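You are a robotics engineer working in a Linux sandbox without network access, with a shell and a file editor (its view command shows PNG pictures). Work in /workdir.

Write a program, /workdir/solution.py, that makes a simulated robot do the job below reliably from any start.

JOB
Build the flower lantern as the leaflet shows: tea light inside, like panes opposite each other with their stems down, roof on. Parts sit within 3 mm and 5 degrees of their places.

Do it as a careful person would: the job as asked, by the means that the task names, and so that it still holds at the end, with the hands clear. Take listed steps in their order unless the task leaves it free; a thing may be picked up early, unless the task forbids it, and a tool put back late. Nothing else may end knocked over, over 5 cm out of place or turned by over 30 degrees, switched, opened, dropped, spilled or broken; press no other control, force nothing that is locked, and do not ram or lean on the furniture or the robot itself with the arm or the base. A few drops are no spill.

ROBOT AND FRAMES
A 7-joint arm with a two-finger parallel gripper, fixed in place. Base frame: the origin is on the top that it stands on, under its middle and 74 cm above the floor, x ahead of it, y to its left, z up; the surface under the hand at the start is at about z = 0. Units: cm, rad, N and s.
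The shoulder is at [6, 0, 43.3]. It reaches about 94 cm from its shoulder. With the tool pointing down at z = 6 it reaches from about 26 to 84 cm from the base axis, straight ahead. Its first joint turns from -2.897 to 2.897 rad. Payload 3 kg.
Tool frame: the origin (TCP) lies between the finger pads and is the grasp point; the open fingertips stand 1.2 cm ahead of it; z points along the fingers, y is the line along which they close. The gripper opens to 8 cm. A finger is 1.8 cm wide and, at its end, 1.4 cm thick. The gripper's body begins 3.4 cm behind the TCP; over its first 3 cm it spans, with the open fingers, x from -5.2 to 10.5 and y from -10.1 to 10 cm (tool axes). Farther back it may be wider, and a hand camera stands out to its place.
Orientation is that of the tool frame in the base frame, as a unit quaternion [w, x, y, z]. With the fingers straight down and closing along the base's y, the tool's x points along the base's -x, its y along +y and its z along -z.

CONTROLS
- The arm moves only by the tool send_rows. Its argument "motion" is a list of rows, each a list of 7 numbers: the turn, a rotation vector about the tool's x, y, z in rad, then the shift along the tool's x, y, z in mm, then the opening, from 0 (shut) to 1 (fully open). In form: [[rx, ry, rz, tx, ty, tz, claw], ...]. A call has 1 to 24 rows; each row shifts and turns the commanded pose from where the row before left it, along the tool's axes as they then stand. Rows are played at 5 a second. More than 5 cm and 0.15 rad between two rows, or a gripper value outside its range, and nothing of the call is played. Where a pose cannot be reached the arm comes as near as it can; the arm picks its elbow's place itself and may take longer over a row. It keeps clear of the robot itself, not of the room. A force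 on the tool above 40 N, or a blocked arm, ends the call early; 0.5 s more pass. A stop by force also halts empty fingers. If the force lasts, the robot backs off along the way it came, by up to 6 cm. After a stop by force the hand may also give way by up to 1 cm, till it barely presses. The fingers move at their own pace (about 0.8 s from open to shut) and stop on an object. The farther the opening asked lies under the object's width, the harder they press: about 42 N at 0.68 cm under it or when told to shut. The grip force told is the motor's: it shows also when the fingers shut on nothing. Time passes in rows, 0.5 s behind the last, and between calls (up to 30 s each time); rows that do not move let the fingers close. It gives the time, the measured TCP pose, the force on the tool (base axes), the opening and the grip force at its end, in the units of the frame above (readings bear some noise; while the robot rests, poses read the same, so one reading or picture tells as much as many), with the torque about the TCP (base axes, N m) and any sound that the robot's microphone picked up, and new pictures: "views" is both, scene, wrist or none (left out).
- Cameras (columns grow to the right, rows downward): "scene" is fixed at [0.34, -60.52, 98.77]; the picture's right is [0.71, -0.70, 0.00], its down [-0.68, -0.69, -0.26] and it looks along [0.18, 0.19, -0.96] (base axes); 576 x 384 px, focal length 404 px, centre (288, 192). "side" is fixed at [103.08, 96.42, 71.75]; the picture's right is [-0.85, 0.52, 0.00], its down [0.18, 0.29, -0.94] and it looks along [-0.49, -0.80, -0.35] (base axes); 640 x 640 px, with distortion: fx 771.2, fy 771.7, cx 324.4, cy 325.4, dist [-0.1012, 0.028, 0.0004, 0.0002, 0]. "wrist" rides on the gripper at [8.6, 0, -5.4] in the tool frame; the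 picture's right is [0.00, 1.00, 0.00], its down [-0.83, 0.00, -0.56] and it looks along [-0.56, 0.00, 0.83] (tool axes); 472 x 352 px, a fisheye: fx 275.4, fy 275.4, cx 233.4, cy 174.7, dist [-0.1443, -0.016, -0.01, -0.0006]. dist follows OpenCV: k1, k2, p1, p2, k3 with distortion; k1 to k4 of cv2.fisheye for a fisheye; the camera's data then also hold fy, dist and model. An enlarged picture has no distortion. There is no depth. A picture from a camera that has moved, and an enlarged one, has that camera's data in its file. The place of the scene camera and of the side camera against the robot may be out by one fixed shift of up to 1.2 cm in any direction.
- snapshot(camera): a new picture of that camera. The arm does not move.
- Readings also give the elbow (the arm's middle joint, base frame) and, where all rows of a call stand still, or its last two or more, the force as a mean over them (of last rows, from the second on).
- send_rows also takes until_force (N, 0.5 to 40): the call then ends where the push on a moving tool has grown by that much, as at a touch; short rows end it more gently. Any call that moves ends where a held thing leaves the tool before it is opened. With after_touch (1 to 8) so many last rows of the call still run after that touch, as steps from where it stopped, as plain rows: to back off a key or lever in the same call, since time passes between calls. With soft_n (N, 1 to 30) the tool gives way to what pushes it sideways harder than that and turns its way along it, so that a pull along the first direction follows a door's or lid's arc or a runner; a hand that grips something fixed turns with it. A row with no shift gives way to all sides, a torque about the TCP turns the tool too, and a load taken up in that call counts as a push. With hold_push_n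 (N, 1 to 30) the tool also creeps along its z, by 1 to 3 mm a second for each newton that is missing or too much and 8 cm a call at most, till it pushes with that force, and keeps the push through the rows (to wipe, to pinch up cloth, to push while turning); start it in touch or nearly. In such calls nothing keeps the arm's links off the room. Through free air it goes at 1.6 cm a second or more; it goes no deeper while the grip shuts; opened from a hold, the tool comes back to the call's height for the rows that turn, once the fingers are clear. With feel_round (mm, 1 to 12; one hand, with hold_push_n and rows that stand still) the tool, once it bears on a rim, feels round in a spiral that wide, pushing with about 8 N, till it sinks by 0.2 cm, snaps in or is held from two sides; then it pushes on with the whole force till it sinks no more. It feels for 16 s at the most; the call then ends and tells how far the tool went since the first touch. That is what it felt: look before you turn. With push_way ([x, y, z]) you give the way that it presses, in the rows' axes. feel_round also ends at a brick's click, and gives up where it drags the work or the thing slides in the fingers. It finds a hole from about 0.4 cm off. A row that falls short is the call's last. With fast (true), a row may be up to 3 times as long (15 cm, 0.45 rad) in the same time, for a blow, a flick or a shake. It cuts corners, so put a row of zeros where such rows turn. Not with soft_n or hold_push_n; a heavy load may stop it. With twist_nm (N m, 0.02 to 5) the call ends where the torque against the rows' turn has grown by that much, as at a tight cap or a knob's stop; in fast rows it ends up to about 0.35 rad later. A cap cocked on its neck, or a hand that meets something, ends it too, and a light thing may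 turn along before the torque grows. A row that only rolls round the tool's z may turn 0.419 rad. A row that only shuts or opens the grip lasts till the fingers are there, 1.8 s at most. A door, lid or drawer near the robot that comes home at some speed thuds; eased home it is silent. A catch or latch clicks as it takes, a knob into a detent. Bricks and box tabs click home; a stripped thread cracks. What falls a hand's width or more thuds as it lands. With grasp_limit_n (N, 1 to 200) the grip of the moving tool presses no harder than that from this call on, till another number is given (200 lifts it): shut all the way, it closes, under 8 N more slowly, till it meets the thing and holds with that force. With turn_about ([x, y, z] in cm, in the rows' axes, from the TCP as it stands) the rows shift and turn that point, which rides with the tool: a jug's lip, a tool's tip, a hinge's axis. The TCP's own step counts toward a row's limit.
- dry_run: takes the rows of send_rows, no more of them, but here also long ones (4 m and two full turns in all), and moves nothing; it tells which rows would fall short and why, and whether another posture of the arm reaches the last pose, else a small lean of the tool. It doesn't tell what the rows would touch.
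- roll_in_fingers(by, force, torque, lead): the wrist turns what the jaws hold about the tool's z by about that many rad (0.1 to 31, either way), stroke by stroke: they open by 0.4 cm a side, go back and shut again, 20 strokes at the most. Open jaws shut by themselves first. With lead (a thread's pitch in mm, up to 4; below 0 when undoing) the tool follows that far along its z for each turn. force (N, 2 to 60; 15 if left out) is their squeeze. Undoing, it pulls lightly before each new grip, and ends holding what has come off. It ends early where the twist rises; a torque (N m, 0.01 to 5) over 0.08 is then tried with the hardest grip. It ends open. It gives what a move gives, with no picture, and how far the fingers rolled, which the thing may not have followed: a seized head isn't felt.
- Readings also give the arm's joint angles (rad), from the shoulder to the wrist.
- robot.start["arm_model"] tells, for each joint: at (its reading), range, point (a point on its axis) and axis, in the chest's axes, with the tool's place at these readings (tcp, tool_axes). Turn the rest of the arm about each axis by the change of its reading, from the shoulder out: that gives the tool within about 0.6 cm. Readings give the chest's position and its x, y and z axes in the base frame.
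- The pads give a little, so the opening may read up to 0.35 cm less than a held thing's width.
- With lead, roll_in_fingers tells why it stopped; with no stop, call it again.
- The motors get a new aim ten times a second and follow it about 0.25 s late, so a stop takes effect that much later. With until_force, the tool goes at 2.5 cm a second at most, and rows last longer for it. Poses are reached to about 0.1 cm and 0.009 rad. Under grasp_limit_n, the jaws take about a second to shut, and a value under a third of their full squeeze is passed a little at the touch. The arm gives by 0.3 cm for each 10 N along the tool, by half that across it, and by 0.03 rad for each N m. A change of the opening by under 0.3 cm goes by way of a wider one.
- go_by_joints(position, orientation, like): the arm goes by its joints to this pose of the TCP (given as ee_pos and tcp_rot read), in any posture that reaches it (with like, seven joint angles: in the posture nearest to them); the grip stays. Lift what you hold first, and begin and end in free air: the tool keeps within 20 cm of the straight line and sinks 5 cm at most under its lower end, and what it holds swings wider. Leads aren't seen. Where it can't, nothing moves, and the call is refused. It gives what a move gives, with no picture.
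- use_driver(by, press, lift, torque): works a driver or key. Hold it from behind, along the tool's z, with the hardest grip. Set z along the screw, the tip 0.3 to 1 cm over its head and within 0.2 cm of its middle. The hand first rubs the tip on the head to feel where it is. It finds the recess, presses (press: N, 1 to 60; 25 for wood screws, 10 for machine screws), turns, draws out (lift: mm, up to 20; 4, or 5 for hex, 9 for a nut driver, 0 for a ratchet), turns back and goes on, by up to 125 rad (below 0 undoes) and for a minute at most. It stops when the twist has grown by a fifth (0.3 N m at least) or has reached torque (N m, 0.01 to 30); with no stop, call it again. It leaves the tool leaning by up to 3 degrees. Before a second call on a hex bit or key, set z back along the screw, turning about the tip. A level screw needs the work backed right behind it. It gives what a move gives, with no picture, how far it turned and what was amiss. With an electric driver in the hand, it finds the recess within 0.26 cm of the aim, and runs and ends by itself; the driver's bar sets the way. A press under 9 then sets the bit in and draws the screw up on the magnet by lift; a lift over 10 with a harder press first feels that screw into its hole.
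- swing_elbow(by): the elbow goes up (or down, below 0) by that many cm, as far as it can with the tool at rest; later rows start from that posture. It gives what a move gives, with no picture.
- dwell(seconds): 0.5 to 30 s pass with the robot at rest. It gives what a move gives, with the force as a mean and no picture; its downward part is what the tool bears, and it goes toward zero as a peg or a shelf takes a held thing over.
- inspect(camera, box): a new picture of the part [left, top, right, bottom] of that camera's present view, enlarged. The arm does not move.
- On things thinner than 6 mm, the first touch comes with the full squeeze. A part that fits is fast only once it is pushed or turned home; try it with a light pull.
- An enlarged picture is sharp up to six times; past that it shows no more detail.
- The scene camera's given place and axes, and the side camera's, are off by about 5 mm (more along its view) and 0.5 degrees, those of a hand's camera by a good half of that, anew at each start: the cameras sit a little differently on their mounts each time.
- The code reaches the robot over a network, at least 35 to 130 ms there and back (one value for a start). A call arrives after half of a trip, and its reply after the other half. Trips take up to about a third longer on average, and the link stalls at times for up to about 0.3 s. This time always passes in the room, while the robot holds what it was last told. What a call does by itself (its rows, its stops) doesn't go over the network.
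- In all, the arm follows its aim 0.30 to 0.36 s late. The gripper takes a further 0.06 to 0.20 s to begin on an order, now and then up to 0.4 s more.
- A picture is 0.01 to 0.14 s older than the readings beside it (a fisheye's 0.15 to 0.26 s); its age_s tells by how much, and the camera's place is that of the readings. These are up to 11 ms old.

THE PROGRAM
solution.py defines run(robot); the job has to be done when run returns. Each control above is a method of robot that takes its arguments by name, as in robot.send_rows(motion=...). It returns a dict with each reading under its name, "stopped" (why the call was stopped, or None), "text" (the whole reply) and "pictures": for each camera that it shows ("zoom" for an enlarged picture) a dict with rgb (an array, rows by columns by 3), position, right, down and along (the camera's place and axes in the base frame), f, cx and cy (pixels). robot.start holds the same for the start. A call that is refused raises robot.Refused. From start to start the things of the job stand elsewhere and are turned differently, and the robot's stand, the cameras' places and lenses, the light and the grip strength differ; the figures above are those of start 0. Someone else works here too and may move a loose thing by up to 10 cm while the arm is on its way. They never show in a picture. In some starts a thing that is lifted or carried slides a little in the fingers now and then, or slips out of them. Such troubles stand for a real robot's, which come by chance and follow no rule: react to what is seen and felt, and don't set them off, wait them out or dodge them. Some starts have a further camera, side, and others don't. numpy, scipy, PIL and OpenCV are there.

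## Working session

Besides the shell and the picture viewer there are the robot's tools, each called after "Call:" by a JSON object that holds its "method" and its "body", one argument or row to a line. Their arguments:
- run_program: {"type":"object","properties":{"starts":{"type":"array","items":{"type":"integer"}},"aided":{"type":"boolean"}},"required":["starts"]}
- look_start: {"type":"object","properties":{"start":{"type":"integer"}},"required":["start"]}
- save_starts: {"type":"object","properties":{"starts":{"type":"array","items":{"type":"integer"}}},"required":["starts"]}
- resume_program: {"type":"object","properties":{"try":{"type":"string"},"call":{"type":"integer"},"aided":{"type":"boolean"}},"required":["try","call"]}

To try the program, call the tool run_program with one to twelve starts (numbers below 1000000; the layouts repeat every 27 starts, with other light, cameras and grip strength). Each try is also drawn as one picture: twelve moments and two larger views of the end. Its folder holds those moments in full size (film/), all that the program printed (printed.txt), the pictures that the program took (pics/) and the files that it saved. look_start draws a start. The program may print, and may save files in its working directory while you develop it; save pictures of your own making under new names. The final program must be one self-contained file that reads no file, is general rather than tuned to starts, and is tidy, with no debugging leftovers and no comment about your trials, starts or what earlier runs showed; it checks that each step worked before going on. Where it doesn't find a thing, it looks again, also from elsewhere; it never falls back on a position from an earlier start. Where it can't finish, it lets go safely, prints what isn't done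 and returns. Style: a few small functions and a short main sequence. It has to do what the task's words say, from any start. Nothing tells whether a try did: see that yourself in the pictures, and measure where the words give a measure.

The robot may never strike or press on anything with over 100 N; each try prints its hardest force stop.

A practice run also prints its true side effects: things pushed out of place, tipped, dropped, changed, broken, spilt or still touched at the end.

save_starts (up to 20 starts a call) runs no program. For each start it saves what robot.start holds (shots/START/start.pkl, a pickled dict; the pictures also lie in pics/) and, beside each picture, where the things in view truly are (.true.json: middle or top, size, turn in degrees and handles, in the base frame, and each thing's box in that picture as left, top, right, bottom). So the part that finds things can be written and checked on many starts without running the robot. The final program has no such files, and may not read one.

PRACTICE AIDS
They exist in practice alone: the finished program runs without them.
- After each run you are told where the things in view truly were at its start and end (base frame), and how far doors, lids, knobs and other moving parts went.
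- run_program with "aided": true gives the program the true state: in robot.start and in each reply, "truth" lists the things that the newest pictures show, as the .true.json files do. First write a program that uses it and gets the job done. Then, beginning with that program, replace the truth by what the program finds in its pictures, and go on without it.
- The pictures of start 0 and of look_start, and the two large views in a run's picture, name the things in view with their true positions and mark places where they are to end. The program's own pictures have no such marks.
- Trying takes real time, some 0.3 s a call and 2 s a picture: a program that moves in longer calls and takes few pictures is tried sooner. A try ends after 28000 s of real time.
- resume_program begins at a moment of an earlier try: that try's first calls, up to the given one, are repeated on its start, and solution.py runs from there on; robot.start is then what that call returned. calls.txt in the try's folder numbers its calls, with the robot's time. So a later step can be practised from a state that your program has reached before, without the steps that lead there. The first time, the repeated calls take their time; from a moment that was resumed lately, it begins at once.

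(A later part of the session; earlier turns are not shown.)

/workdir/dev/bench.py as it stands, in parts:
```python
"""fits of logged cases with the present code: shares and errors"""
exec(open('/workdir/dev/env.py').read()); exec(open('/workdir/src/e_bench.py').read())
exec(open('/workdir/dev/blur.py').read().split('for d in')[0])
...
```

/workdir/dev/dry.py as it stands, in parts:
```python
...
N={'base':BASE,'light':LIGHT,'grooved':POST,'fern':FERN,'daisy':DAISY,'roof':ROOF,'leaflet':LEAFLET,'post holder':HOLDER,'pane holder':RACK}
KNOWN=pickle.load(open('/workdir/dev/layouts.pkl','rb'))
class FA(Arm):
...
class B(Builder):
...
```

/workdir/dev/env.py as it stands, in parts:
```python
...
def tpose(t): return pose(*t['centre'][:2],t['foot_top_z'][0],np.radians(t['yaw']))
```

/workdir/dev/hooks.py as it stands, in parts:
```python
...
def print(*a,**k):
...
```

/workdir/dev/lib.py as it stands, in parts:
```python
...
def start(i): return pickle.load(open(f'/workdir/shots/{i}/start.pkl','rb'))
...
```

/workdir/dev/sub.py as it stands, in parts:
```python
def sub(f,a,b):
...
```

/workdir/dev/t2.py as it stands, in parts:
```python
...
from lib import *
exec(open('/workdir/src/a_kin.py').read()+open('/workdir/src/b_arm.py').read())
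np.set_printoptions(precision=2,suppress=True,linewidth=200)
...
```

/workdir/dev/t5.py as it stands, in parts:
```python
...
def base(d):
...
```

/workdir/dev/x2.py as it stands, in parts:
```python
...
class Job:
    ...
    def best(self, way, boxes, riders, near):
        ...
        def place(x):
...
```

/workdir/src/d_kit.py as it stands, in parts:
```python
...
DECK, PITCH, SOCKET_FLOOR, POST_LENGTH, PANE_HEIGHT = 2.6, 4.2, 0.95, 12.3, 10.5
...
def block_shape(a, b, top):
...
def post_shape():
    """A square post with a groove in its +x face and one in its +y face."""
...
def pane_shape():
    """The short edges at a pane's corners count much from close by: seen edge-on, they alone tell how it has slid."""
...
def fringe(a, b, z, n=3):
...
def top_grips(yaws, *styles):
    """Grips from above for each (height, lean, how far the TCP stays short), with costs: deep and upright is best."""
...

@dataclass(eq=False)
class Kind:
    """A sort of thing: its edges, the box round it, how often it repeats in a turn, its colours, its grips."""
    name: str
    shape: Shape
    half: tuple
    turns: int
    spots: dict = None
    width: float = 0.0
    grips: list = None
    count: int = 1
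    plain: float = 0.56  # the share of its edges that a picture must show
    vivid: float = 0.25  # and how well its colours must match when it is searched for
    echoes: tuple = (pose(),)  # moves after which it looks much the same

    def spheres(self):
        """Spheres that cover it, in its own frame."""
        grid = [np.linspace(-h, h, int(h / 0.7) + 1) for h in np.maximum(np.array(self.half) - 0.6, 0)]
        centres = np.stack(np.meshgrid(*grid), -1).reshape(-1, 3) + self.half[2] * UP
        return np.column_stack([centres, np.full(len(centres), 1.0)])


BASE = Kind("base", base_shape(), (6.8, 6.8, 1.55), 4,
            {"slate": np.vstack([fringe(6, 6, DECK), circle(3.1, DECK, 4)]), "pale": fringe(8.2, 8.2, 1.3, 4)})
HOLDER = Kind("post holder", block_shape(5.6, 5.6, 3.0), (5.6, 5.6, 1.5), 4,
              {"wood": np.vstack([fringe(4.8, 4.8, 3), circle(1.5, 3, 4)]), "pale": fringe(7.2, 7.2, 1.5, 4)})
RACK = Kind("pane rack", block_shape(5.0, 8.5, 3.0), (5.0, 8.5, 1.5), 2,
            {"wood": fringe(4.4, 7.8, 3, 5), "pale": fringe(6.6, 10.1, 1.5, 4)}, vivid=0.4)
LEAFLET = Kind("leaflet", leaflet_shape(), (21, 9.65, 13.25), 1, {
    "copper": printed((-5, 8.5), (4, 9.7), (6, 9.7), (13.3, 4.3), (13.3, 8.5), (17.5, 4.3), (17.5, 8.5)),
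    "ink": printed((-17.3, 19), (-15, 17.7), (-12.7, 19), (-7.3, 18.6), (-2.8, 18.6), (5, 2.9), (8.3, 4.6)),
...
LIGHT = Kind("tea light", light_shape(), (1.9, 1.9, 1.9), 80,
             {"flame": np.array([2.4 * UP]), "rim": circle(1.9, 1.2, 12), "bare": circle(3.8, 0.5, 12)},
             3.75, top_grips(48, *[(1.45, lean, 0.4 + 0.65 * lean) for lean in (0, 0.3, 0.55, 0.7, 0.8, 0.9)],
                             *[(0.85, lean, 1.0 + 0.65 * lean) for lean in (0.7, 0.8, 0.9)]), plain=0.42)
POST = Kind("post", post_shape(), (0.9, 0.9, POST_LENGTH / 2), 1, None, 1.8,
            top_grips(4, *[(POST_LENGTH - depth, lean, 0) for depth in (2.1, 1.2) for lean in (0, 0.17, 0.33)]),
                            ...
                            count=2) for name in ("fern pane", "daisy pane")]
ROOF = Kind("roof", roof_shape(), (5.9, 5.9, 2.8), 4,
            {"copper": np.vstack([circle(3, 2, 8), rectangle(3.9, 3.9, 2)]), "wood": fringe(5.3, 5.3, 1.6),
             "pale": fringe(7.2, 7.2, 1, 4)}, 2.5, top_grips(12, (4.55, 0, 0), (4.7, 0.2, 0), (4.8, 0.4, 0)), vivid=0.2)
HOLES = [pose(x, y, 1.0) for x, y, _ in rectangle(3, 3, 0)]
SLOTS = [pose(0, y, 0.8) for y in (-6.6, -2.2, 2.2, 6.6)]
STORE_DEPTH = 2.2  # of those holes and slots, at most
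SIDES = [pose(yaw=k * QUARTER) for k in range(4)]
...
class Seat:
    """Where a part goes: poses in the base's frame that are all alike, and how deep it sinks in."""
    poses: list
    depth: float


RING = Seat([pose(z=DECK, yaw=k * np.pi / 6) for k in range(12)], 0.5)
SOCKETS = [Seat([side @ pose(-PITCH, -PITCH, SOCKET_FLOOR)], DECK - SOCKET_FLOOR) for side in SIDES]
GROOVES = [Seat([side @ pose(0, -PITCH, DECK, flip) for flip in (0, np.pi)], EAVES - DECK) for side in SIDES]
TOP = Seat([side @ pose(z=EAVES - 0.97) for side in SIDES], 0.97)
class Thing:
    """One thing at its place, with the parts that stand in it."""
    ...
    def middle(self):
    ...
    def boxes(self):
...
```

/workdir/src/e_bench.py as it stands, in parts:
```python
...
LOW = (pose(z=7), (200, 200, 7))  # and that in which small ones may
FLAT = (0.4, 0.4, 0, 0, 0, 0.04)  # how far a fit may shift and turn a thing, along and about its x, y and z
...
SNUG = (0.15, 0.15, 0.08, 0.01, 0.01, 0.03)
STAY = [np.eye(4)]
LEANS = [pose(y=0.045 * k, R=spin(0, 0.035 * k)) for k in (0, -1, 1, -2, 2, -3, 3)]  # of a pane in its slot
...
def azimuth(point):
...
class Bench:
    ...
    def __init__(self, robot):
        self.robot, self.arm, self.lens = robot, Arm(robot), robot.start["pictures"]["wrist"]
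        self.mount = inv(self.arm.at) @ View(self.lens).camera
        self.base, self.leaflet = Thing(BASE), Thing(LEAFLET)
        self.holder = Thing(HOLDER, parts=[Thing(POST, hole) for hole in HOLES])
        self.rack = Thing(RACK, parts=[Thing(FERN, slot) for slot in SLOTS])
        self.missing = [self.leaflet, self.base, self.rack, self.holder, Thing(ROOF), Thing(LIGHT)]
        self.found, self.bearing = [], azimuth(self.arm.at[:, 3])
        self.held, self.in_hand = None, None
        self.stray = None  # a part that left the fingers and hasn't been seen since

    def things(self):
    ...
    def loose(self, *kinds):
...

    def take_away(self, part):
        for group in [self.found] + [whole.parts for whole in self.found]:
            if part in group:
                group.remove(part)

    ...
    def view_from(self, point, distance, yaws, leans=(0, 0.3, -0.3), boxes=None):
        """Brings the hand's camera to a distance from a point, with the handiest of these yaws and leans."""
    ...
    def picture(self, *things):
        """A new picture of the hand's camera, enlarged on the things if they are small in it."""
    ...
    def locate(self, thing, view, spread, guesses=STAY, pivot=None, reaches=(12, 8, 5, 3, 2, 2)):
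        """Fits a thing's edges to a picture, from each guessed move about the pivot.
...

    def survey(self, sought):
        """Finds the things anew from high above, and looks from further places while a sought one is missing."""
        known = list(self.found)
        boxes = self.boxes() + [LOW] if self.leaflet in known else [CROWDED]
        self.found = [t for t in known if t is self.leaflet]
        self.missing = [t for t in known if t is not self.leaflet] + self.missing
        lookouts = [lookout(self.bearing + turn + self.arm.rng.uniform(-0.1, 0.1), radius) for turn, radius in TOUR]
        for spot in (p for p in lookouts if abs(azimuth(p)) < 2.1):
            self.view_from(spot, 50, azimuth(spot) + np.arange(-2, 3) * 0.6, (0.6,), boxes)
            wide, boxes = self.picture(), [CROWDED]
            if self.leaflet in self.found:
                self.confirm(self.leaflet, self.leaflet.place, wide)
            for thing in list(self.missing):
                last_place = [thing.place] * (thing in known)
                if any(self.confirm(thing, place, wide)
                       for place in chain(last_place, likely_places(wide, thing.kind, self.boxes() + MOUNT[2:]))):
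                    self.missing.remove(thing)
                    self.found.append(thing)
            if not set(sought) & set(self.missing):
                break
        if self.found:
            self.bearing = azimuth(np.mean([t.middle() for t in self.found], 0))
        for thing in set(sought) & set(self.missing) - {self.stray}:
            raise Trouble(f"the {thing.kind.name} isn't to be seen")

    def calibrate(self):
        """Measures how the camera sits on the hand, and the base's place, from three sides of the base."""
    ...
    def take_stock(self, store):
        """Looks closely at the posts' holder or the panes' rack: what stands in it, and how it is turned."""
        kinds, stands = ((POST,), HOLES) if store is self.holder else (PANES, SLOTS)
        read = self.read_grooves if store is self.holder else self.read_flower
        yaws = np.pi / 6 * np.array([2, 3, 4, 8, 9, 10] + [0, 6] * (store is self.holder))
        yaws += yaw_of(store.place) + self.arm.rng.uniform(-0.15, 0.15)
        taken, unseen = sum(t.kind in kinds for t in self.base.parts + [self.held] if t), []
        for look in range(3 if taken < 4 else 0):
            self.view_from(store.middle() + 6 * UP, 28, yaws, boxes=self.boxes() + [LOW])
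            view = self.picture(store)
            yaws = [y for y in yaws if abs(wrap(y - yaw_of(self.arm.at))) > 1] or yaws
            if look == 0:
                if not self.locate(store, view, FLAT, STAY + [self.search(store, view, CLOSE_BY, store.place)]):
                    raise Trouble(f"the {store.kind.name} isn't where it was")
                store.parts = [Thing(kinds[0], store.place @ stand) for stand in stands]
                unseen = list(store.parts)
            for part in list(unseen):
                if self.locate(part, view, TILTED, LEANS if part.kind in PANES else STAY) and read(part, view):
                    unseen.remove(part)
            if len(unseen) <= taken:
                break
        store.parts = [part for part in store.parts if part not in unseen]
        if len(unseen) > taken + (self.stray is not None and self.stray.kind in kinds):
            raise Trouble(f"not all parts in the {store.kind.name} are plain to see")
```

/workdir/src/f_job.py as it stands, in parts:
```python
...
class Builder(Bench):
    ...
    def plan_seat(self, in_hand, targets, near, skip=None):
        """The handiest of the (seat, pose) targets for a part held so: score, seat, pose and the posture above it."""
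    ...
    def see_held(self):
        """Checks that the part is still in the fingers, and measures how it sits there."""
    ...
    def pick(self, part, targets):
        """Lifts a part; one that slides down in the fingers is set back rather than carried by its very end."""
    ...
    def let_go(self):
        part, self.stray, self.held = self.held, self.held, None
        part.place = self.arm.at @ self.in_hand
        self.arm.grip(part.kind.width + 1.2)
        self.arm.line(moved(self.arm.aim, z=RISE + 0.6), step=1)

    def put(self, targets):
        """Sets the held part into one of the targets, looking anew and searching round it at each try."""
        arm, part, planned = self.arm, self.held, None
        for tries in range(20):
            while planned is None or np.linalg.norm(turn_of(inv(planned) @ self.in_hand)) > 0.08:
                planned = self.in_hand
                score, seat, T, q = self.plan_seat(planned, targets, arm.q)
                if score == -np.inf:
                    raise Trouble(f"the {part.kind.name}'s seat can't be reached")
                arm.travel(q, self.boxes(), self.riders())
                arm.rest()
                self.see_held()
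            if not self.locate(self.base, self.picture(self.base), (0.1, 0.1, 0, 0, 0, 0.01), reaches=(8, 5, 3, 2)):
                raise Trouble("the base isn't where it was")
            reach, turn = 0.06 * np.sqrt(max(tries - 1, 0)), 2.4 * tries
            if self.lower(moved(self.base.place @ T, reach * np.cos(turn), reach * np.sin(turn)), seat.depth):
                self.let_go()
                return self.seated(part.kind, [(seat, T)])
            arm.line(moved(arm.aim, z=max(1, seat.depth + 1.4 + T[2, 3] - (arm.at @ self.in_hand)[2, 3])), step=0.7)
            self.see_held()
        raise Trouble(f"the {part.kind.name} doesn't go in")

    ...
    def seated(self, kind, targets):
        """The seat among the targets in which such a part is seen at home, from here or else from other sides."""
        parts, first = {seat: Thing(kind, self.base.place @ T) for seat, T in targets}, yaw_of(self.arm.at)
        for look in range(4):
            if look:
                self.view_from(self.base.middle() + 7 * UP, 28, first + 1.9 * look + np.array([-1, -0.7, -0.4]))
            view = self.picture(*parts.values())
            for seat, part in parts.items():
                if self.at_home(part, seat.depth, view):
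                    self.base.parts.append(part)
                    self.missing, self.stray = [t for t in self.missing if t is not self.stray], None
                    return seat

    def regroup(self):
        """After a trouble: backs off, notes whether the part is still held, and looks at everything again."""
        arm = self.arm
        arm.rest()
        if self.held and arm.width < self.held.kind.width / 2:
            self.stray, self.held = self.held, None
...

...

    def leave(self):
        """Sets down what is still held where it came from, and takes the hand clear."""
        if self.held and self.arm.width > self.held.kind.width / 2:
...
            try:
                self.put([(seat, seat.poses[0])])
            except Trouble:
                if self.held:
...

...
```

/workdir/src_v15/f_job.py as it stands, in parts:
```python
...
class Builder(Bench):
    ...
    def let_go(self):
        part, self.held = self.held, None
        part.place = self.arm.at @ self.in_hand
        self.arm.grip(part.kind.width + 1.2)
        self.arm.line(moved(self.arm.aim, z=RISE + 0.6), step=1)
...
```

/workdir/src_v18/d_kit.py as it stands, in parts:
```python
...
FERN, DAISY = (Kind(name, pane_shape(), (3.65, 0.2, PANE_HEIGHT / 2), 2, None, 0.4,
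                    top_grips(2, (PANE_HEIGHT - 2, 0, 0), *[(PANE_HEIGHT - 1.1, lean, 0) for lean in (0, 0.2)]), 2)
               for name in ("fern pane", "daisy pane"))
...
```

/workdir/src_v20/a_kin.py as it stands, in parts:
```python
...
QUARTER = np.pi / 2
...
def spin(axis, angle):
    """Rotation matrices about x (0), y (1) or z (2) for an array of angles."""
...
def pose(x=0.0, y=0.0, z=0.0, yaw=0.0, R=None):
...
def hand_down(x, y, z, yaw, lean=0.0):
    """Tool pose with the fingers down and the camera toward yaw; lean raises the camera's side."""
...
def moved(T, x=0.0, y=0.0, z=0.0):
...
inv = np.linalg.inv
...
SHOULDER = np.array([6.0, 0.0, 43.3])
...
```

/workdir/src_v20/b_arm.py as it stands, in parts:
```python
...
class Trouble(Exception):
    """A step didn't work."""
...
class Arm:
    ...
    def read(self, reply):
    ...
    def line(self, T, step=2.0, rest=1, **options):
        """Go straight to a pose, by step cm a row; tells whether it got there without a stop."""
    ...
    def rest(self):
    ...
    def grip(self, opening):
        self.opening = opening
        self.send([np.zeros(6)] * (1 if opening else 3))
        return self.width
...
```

```bash
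cd /workdir && rm -rf src_v24 && cp -r src src_v24 && python3 - <<'EOF'
import sys; sys.path.insert(0,'dev')
from sub import sub
K,E,J='src/d_kit.py','src/e_bench.py','src/f_job.py'
sub('src/b_arm.py','self.opening = opening\n','self.opening = min(opening, 8.0)\n')
sub(K,'''@dataclass(eq=False)
class Kind:''','''def slant_grips(end, clearance, yaws):
    """Grips near the end of a part that lies along x, the fingertips just off the table; a strong lean is best."""
    return [(pose(yaw=yaw) @ hand_down(end, 0, clearance + 1.2 * np.cos(lean) + 0.9 * np.sin(lean), np.pi, lean),
             0.3 * (0.7 - lean)) for yaw in yaws for lean in (0.7, 0.55, 0.35, 0.1)]


@dataclass(eq=False)
class Kind:''')
sub(K,'''    echoes: tuple = (pose(),)  # moves after which it looks much the same
''','''    echoes: tuple = (pose(),)  # moves after which it looks much the same
    fallen: "Kind" = None  # the same part when it has fallen over
''')
s=open(K).read(); a=s.index('POST = Kind("post"'); b=s.index('ROOF = Kind(')
s=s[:a]+'''FALLEN_POST = Kind("fallen post", block_shape(POST_LENGTH / 2, 0.89, 1.78), (POST_LENGTH / 2, 0.89, 0.89), 2,
                   {"wood": fringe(5.3, 0.4, 1.6, 4), "pale": fringe(7.8, 2.6, 0.5, 4)},
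                   1.8, slant_grips(5.2, 0.15, (0, np.pi)), count=4)
FALLEN_PANE = Kind("fallen pane", block_shape(PANE_HEIGHT / 2, 3.65, 0.4), (PANE_HEIGHT / 2, 3.65, 0.2), 2,
                   {"copper": fringe(5.05, 3.45, 0.4, 5), "pale": fringe(6.6, 5, 0, 4)},
                   7.3, slant_grips(4.2, 0.03, (0,)), count=4, vivid=0.1)
POST = Kind("post", post_shape(), (0.9, 0.9, POST_LENGTH / 2), 1, None, 1.8,
            top_grips(4, *[(POST_LENGTH - depth, lean, 0) for depth in (2.1, 1.2) for lean in (0, 0.17, 0.33)]),
            plain=0.64, fallen=FALLEN_POST)
PANES = FERN, DAISY = [Kind(name, pane_shape(), (3.65, 0.2, PANE_HEIGHT / 2), 2, None, 0.4,
                            top_grips(2, (PANE_HEIGHT - 2, 0, 0), *[(PANE_HEIGHT - 1.1, lean, 0) for lean in (0, 0.2)]),
                            fallen=FALLEN_PANE) for name in ("fern pane", "daisy pane")]
'''+s[b:]
open(K,'w').write(s)

sub(E,'''        self.stray = None  # a part that left the fingers and hasn't been seen since
''','')
sub(E,'''    def take_away(self, part):''','''    def astray(self, kind):
        """How many parts of a sort, standing or fallen, are neither in sight nor held."""
        sort = kind.fallen or kind
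        return sort.count - sum(sort in (t.kind, t.kind.fallen) for t in self.things() + [self.held] if t)

    def take_away(self, part):''')
sub(E,'''    def survey(self, sought):
        """Finds the things anew from high above, and looks from further places while a sought one is missing."""
        known = list(self.found)
''','''    def survey(self, sought, lost=()):
        """Finds the things anew from high above, from ever more places while a sought or a lost one is missing."""
        known = [t for t in self.found if t.kind not in (FALLEN_POST, FALLEN_PANE)]
''')
sub(E,'''            for thing in list(self.missing):
''','''            for thing in self.missing + [t for t in lost if t not in self.found]:
''')
sub(E,'''                    self.missing.remove(thing)
                    self.found.append(thing)
            if not set(sought) & set(self.missing):
''','''                    self.missing = [t for t in self.missing if t is not thing]
                    self.found.append(thing)
            if not set(sought) & set(self.missing) and set(lost) <= set(self.found):
''')
sub(E,' - {self.stray}:',':')
sub(E,'''        taken, unseen = sum(t.kind in kinds for t in self.base.parts + [self.held] if t), []
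''','''        taken, unseen = len(stands) - len(store.parts) - self.astray(kinds[0]), []
''')
sub(E,'''        if len(unseen) > taken + (self.stray is not None and self.stray.kind in kinds):
            raise Trouble(f"not all parts in the {store.kind.name} are plain to see")
''','''
    def read_stem(self, pane):
        """Turns a fallen pane's frame so that its x runs from the stem to the top."""
        self.view_from(pane.middle(), 26, azimuth(pane.middle()) + np.arange(10) * 0.63, (0.6, 0.3), self.boxes() + [LOW])
        view = self.picture(pane)
        if not self.locate(pane, view, FLAT):
            raise Trouble("the fallen pane isn't where it was")
''')

sub(J,'''        part, self.stray, self.held = self.held, self.held, None
        part.place = self.arm.at @ self.in_hand
        self.arm.grip(part.kind.width + 1.2)
''','''        part, self.held = self.held, None
        self.arm.grip(part.kind.width + 1.2)
''')
sub(J,'''        """Sets the held part into one of the targets, looking anew and searching round it at each try."""''',
'''        """Sets the held part into one of the targets, looking anew and searching round it at each try; gives that."""''')
sub(J,'''            if not self.locate(self.base, self.picture(self.base), (0.1, 0.1, 0, 0, 0, 0.01), reaches=(8, 5, 3, 2)):
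''','''            on_base = np.abs(T[:2, 3]).max() < BASE.half[0]
            if on_base and not self.locate(self.base, self.picture(self.base), STEADY, reaches=(8, 5, 3, 2)):
''')
sub(E,'STAY = [np.eye(4)]','STEADY = (0.1, 0.1, 0, 0, 0, 0.01)\nSTAY = [np.eye(4)]')
sub(J,'return self.seated(part.kind, [(seat, T)])','return seat, T')
sub(J,'''                    self.missing, self.stray = [t for t in self.missing if t is not self.stray], None
''','')
s=open(J).read(); a=s.index('    def regroup(self):'); b=s.index('    def leave(self):')
s=s[:a]+'''    def regroup(self, kind):
        """Backs off, notes whether the part is still held, looks at everything again and searches for a lost part."""
        arm = self.arm
        arm.rest()
        if self.held and arm.width < self.held.kind.width / 2:
            self.held = None
        if arm.at[2, 3] < 38:
            arm.line(moved(arm.aim, z=min(38 - arm.at[2, 3], 14) if self.found else 38 - arm.at[2, 3]), step=1.5)
        if self.held:
            self.see_held()
        if not self.calibrated:
            self.survey([self.base, self.leaflet])
            self.calibrate()
            self.calibrated = True
        self.survey(self.found + self.missing)
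        for store, part in ((self.holder, POST), (self.rack, FERN)):
            self.take_stock(store)
            if self.astray(part) > (part.fallen is kind.fallen):
                raise Trouble(f"not all parts in the {store.kind.name} are plain to see")
        if self.astray(kind):
            self.survey(self.found, [Thing(kind.fallen or kind)])

    def stand_up(self, part):
        """Stands a fallen post in the holder again, or a fallen pane in the rack."""
        store, stands, yaws, ends = ((self.holder, HOLES, SIDES, SIDES[::2]) if part.kind is FALLEN_POST else
                                     (self.rack, SLOTS, SIDES[1::2], SIDES[:1]))
        length, _, thickness = part.kind.half
        raised_up = pose(thickness, 0, length, R=spin(1, -QUARTER))
        free = [store.place @ T for T in stands
                if all(np.linalg.norm((t.place - store.place @ T)[:2, 3]) > 2 for t in store.parts)]
        seat = Seat([inv(self.base.place) @ T @ yaw @ raised_up @ end for T in free for yaw in yaws for end in ends],
                    STORE_DEPTH)
        if part is not self.held:
            if part.kind is FALLEN_PANE:
                self.read_stem(part)
            self.pick(part, seat.targets())
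        self.put(seat.targets())

    def install(self, kind, seats):
        """Brings a part of this kind into one of the seats, starting over after a trouble; gives that seat."""
        targets = [target for seat in seats for target in seat.targets()]
        for attempt in range(8):
            self.whim = 0.03 * attempt
            try:
                if attempt or not self.calibrated:
                    self.regroup(kind)
                for part in [t for t in self.found + [self.held] if t and t.kind is kind.fallen]:
                    self.stand_up(part)
                    raise Trouble(f"a {kind.name} had fallen over and was stood up again")
                if not self.held and not self.astray(kind):
                    if not self.loose(kind):
                        raise Trouble(f"no {kind.name} is to be seen")
                    self.pick(max(self.loose(kind), key=lambda t: np.linalg.norm(t.middle() - SHOULDER)), targets)
                seat = self.seated(kind, [self.put(targets)] if self.held else targets)
                if seat:
                    return seat
                raise Trouble(f"the {kind.name} isn't seen in its seat")
            except (Trouble, self.robot.Refused) as trouble:
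                print("Trouble:", trouble)
        raise Trouble(f"the {kind.name} isn't in its place")

'''+s[b:]
open(J,'w').write(s)
sub(J,'''            seat = Seat([inv(self.base.place) @ self.origin], STORE_DEPTH)
            try:
                self.put([(seat, seat.poses[0])])
''','''            try:
                self.put(Seat([inv(self.base.place) @ self.origin], STORE_DEPTH).targets())
''')
sub(K,'''    depth: float

''','''    depth: float

    def targets(self):
        return [(self, T) for T in self.poses]

''')
EOF
grep -n stray src/*.py | grep -v astray; awk 'length>120' src/*.py
cat > dev/fall.py <<'EOF'
exec(open('/workdir/dev/dry.py').read().split("def one")[0])
def setup(i):
    class R: start=start(i)
    b=B(R); b.arm.__class__=FA; arm=b.arm; arm.log=[]; arm.fail=[]; arm.tag=''
    th=[Thing(next(k for n,k in N.items() if n in t['name']),tpose(t)) for t in KNOWN[i]]
    get=lambda *k:[t for t in th if t.kind in k]
    b.base,b.leaflet,b.holder,b.rack=(get(k)[0] for k in (BASE,LEAFLET,HOLDER,RACK)); b.holder.parts=get(POST); b.rack.parts=get(FERN,DAISY)
    b.found=get(BASE,LEAFLET,HOLDER,RACK,ROOF); b.base.parts=[Thing(LIGHT,b.base.place@RING.poses[0])]; b.calibrated=True
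    return b
def seat_scores(b,kind):
    store,stands,yaws,ends=(b.holder,HOLES,SIDES,SIDES[::2]) if kind is FALLEN_POST else (b.rack,SLOTS,SIDES[1::2],SIDES[:1])
    l,_,t=kind.half; up=pose(t,0,l,R=spin(1,-QUARTER))
    free=[store.place@T for T in stands if all(np.linalg.norm((p.place-store.place@T)[:2,3])>2 for p in store.parts)]
    seat=Seat([inv(b.base.place)@T@y@up for T in free for y in yaws],STORE_DEPTH)
    return ''.join('#' if (s:=b.plan_seat(inv(g),seat.targets(),b.arm.q)[0])>0.1 else '+' if s>-9 else '.' for g,c in kind.grips[:4])
def one(i):
    b=setup(i); far=lambda t:np.linalg.norm(t.middle()-SHOULDER); out=[]
    for k in range(4):
        b.take_away(max(b.loose(POST),key=far)); out.append(seat_scores(b,FALLEN_POST)); b.base.parts.append(Thing(POST,b.base.place@SOCKETS[k].poses[0]))
    out.append('|')
    for kind in (FERN,FERN,DAISY,DAISY):
        b.take_away(max(b.loose(kind),key=lambda t:abs((inv(b.rack.place)@t.place)[1,3]))); out.append(seat_scores(b,FALLEN_PANE))
    return f'{i:2d} '+' '.join(out)
if __name__=='__main__': print('\n'.join(mp.Pool().map(one,range(27),1)))
EOF
timeout 560 python3 dev/fall.py
```

```text
        self.view_from(pane.middle(), 26, azimuth(pane.middle()) + np.arange(10) * 0.63, (0.6, 0.3), self.boxes() + [LOW])
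 0 ###. #### #### #### | ###. ###. ###. ###.
 1 #### #### #### #### | .... .... ##.. ##..
 2 ##.. #### #### #### | ###. ###. ###. ###.
 3 #### #### #### #### | .... .... ###. ###.
 4 #### ##.. #### #### | ###. ###. ###. ###.
 5 ###. ##+. ###. ###. | ###. ###. ###. ###.
 6 #### #### #### #### | ##.. ##.. ##.. ###.
 7 #### #### #### #### | ###. ###. ###. ###.
 8 #### #### #### #### | ###. ###. ###. ###.
 9 #### #### #### #### | ###. ###. ###. ###.
10 #### #### #### #### | .... .... ###. ###.
11 #### #### #### #### | ###. ###. ###. ###.
12 #### #### #### #### | ###. ###. ###. ###.
13 #### #### #### #### | ###. ###. ###. ###.
14 #### #### #### #### | ###. ###. ###. ###.
15 #### #### #### #### | ###. ###. ###. ###.
16 #### #### #### ###+ | ##+. ##+. ##+. ###.
17 ###. #### #### #### | ###. ###. ###. ###.
18 #### #### #### #### | .... .... #.+. #++.
19 ##+. #### #### #### | #... #... #... ##..
20 #### #### #### #### | ###. ###. ###. ###.
21 #### #### #### #### | ###. ###. ###. ###.
22 #### #### #### #### | ###. ###. ###. ###.
23 #### #### #### #### | ###. ###. ###. ###.
24 #### #### #### #### | ###. ###. ###. ###.
25 #### #### ###. ###. | ###. ###. ###. ###.
26 #### #### #### #### | ###. ###. ###. ###.
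```

```bash
cd /workdir && ls && ls src dev && wc -l src/*.py && cat src/d_kit.py
```

```text
dev
log.txt
pics
runs
shots
solution.py
src
src_old
src_v15
src_v18
src_v20
src_v24
start0
dev:
a.png
b.png
bench.py
blur.py
cal.py
cases.pkl
cases.py
draw.py
drops.py
dry.py
env.py
failchk.py
fails.pkl
fall.py
far.py
far2.py
held.py
held2.py
hooks.py
inhand.py
kin.py
l10.py
layouts.pkl
leaf.py
leaf2.py
leafmean.pkl
leafviews.pkl
leantest.py
lib.py
m0.png
m1.png
m2.png
meas.py
mk.sh
mkdrop.sh
mont.py
mosaic.py
mountchk.py
mv.py
off.py
off2.py
only_survey.py
pic.py
prof.py
rimcol.py
slides.py
slidetest.py
solution_016.py
spy.py
sub.py
sum.py
t1.py
t10.py
t11.py
t12.py
t13.py
t14.py
t2.py
t3.py
t4.py
t5.py
t6.py
t7.py
t8.py
t9.py
wall.py
x1.py
x2.py
x3.py

src:
a_kin.py
b_arm.py
c_see.py
d_kit.py
e_bench.py
f_job.py
  182 src/a_kin.py
  187 src/b_arm.py
  243 src/c_see.py
  198 src/d_kit.py
  261 src/e_bench.py
  251 src/f_job.py
 1322 total


# ---------------------------------------------------------------- the kit (cm; each frame is under its part's middle)

DECK, PITCH, SOCKET_FLOOR, POST_LENGTH, PANE_HEIGHT = 2.6, 4.2, 0.95, 12.3, 10.5
EAVES = SOCKET_FLOOR + POST_LENGTH
BOARD, COLUMN_PITCH = pose(0, -9.65, 0, R=spin(0, np.pi / 3)), 10.05  # the leaflet's face, and the grid printed on it


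def block(a, b, top, bottom=0.0):
    return rectangle(a, b, bottom), rectangle(a, b, top)


def block_shape(a, b, top):
    return Shape([solid(*block(a, b, top))], dots(prism(*block(a, b, top)), 0.25))


def base_shape():
    edges = prism(*block(6.8, 6.8, DECK)) + loop(circle(2.28, 3.1)) + loop(circle(1.96, 3.1))
    for x, y, _ in rectangle(PITCH, PITCH, 0):
        edges += loop(rectangle(0.925, 0.925, DECK - 0.1, x, y))
    return Shape([solid(*block(6.8, 6.8, DECK - 0.1))], dots(edges, 0.25))


def light_shape():
    low, high = circle(1.89, 0, 60), circle(1.88, 1.81, 60)
    flame = solid(circle(0.4, 1.8, 8), circle(0.3, 3.8, 8))
    return Shape([solid(low[::3], high[::3]), flame], dots(loop(low) + loop(high), 0.25))


def post_shape():
    """A square post with a groove in its +x face and one in its +y face."""
    h, g, d = 0.89, 0.25, 0.48
    body = block(h, h, POST_LENGTH)
    outline = [(h, h), (g, h), (g, d), (-g, d), (-g, h), (-h, h), (-h, -h), (h, -h), (h, -g), (d, -g), (d, g), (h, g)]
    low, high = (np.column_stack([outline, np.full(12, z)]) for z in (0.0, POST_LENGTH))
    lips = [(a, b) for a, b in zip(low, high) if sorted(np.abs(a[:2])) == [g, h]]
    corners = [(a, a + (b - a) * 0.36) for end in body for edge in loop(end) for a, b in (edge, edge[::-1])]
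    return Shape([solid(*body)], np.vstack([dots(zip(*body), 0.4), dots(corners, 0.15)]),
                 np.vstack([dots(lips, 0.4), dots(loop(low) + loop(high), 0.12)]))


def pane_shape():
    """The short edges at a pane's corners count much from close by: seen edge-on, they alone tell how it has slid."""
    low, high = block(3.65, 0.2, PANE_HEIGHT)
    rims, seams = loop(low) + loop(high), loop(rectangle(3.25, 0.2, PANE_HEIGHT))[1::2]
    return Shape([solid(low, high)], dots(rims[::2] + list(zip(low, high)), 0.25), dots(rims[1::2] + seams, 0.025))


def roof_shape():
    frame, hood = block(5.87, 5.87, 1.58), (rectangle(4.68, 4.68, 1.58), rectangle(1.29, 1.29, 3.07))
    knob = circle(1.25, 3.1, 12), circle(1.25, 5.6, 12)
    return Shape([solid(*frame), solid(*hood), solid(*knob)], dots(prism(*frame) + prism(*hood), 0.25))


def leaflet_shape():
    edges = loop(rectangle(21, 15, 0, 0, 15)) + loop(rectangle(4.5, 4.5, 0, 15.1, 6.4))
    edges += [((u, 0.7, 0), (u, 27, 0)) for u in (-COLUMN_PITCH, 0, COLUMN_PITCH)]
    edges += [((-20, v, 0), (20, v, 0)) for v in (13.9, 27)]
    return Shape([], dots([carry(BOARD, edge) for edge in edges], 0.6))


def hand_shape(width):
    fingers = [solid(rectangle(1.0, 1.6, -3.4, 0, s * (width / 2 + 1.6)),
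                     rectangle(1.0, 0.8, 1.3, 0, s * (width / 2 + 0.75))) for s in (1, -1)]
    return Shape(fingers + [solid(*block(2.0, 10, -3.9, -12))], dots([], 1))


def fringe(a, b, z, n=3):
    return np.vstack([np.linspace(p, q, n, endpoint=False) for p, q in loop(rectangle(a, b, z))])


def printed(*places):
    return carry(BOARD, [(u, v, 0) for u, v in places])


def top_grips(yaws, *styles):
    """Grips from above for each (height, lean, how far the TCP stays short), with costs: deep and upright is best."""
    return [(hand_down(0, 0, height, k * 2 * np.pi / yaws, s * lean) @ pose(z=-short),
             0.25 * lean + 0.1 * height + 0.1 * short ** 2)
            for k in range(yaws) for height, lean, short in styles for s in ((1, -1) if lean else (1,))]


def slant_grips(end, clearance, yaws):
    """Grips near the end of a part that lies along x, the fingertips just off the table; a strong lean is best."""
    return [(pose(yaw=yaw) @ hand_down(end, 0, clearance + 1.2 * np.cos(lean) + 0.9 * np.sin(lean), np.pi, lean),
             0.3 * (0.7 - lean)) for yaw in yaws for lean in (0.7, 0.55, 0.35, 0.1)]


@dataclass(eq=False)
class Kind:
    """A sort of thing: its edges, the box round it, how often it repeats in a turn, its colours, its grips."""
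    name: str
    shape: Shape
    half: tuple
    turns: int
    spots: dict = None
    width: float = 0.0
    grips: list = None
    count: int = 1
    plain: float = 0.56  # the share of its edges that a picture must show
    vivid: float = 0.25  # and how well its colours must match when it is searched for
    echoes: tuple = (pose(),)  # moves after which it looks much the same
    fallen: "Kind" = None  # the same part when it has fallen over

    def spheres(self):
        """Spheres that cover it, in its own frame."""
        grid = [np.linspace(-h, h, int(h / 0.7) + 1) for h in np.maximum(np.array(self.half) - 0.6, 0)]
        centres = np.stack(np.meshgrid(*grid), -1).reshape(-1, 3) + self.half[2] * UP
        return np.column_stack([centres, np.full(len(centres), 1.0)])


BASE = Kind("base", base_shape(), (6.8, 6.8, 1.55), 4,
            {"slate": np.vstack([fringe(6, 6, DECK), circle(3.1, DECK, 4)]), "pale": fringe(8.2, 8.2, 1.3, 4)})
HOLDER = Kind("post holder", block_shape(5.6, 5.6, 3.0), (5.6, 5.6, 1.5), 4,
              {"wood": np.vstack([fringe(4.8, 4.8, 3), circle(1.5, 3, 4)]), "pale": fringe(7.2, 7.2, 1.5, 4)})
RACK = Kind("pane rack", block_shape(5.0, 8.5, 3.0), (5.0, 8.5, 1.5), 2,
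            {"wood": fringe(4.4, 7.8, 3, 5), "pale": fringe(6.6, 10.1, 1.5, 4)}, vivid=0.4)
LEAFLET = Kind("leaflet", leaflet_shape(), (21, 9.65, 13.25), 1, {
    "copper": printed((-5, 8.5), (4, 9.7), (6, 9.7), (13.3, 4.3), (13.3, 8.5), (17.5, 4.3), (17.5, 8.5)),
    "ink": printed((-17.3, 19), (-15, 17.7), (-12.7, 19), (-7.3, 18.6), (-2.8, 18.6), (5, 2.9), (8.3, 4.6)),
    "pale": printed(*[(u, v) for u in (-10, 0, 10) for v in (9.5, 14, 23)], (-19, 14), (19, 14.5), (15, 29))},
    plain=0.58, vivid=0.006, echoes=(pose(), pose(-COLUMN_PITCH), pose(COLUMN_PITCH)))
LIGHT = Kind("tea light", light_shape(), (1.9, 1.9, 1.9), 80,
             {"flame": np.array([2.4 * UP]), "rim": circle(1.9, 1.2, 12), "bare": circle(3.8, 0.5, 12)},
             3.75, top_grips(48, *[(1.45, lean, 0.4 + 0.65 * lean) for lean in (0, 0.3, 0.55, 0.7, 0.8, 0.9)],
                             *[(0.85, lean, 1.0 + 0.65 * lean) for lean in (0.7, 0.8, 0.9)]), plain=0.42)
FALLEN_POST = Kind("fallen post", block_shape(POST_LENGTH / 2, 0.89, 1.78), (POST_LENGTH / 2, 0.89, 0.89), 2,
                   {"wood": fringe(5.3, 0.4, 1.6, 4), "pale": fringe(7.8, 2.6, 0.5, 4)},
                   1.8, slant_grips(5.2, 0.15, (0, np.pi)), count=4)
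FALLEN_PANE = Kind("fallen pane", block_shape(PANE_HEIGHT / 2, 3.65, 0.4), (PANE_HEIGHT / 2, 3.65, 0.2), 2,
                   {"copper": fringe(5.05, 3.45, 0.4, 5), "pale": fringe(6.6, 5, 0, 4)},
                   7.3, slant_grips(4.2, 0.03, (0,)), count=4, vivid=0.1)
POST = Kind("post", post_shape(), (0.9, 0.9, POST_LENGTH / 2), 1, None, 1.8,
            top_grips(4, *[(POST_LENGTH - depth, lean, 0) for depth in (2.1, 1.2) for lean in (0, 0.17, 0.33)]),
            plain=0.64, fallen=FALLEN_POST)
PANES = FERN, DAISY = [Kind(name, pane_shape(), (3.65, 0.2, PANE_HEIGHT / 2), 2, None, 0.4,
                            top_grips(2, (PANE_HEIGHT - 2, 0, 0), *[(PANE_HEIGHT - 1.1, lean, 0) for lean in (0, 0.2)]),
                            fallen=FALLEN_PANE) for name in ("fern pane", "daisy pane")]
ROOF = Kind("roof", roof_shape(), (5.9, 5.9, 2.8), 4,
            {"copper": np.vstack([circle(3, 2, 8), rectangle(3.9, 3.9, 2)]), "wood": fringe(5.3, 5.3, 1.6),
             "pale": fringe(7.2, 7.2, 1, 4)}, 2.5, top_grips(12, (4.55, 0, 0), (4.7, 0.2, 0), (4.8, 0.4, 0)), vivid=0.2)

HOLES = [pose(x, y, 1.0) for x, y, _ in rectangle(3, 3, 0)]
SLOTS = [pose(0, y, 0.8) for y in (-6.6, -2.2, 2.2, 6.6)]
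STORE_DEPTH = 2.2  # of those holes and slots, at most
SIDES = [pose(yaw=k * QUARTER) for k in range(4)]


@dataclass(eq=False)
class Seat:
    """Where a part goes: poses in the base's frame that are all alike, and how deep it sinks in."""
    poses: list
    depth: float

    def targets(self):
        return [(self, T) for T in self.poses]


RING = Seat([pose(z=DECK, yaw=k * np.pi / 6) for k in range(12)], 0.5)
SOCKETS = [Seat([side @ pose(-PITCH, -PITCH, SOCKET_FLOOR)], DECK - SOCKET_FLOOR) for side in SIDES]
GROOVES = [Seat([side @ pose(0, -PITCH, DECK, flip) for flip in (0, np.pi)], EAVES - DECK) for side in SIDES]
TOP = Seat([side @ pose(z=EAVES - 0.97) for side in SIDES], 0.97)


class Thing:
    """One thing at its place, with the parts that stand in it."""

    def __init__(self, kind, place=np.eye(4), parts=()):
        self.kind, self.place, self.parts = kind, place, list(parts)

    def family(self):
        return [self] + self.parts

    def move(self, move):
        for thing in self.family():
            thing.place = move @ thing.place

    def shapes(self):
        return [(thing.kind.shape, thing.place) for thing in self.family()]

    def outline(self):
        return np.vstack([carry(T, shape.points) for shape, T in self.shapes()])

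    def middle(self):
        return carry(self.place, self.kind.half[2] * UP)

    def upright(self):
        """Its place without the lean that a loose hole or slot allows."""
        return pose(*carry(self.place, 1.2 * UP) - 1.2 * UP, yaw_of(self.place))

    def boxes(self):
        if self.kind is LEAFLET:
            return [(self.place @ BOARD @ pose(0, 15.2, -1.5), (21.5, 15.7, 2.0)),
                    (self.place @ pose(0, 4, 9), (21, 5.7, 9))]
        if self.kind is ROOF:
            return [(self.place @ pose(z=1.1), (5.9, 5.9, 1.1)), (self.place @ pose(z=2.8), (1.5, 1.5, 2.8))]
        return [(self.upright() @ pose(z=self.kind.half[2]), self.kind.half)]
```

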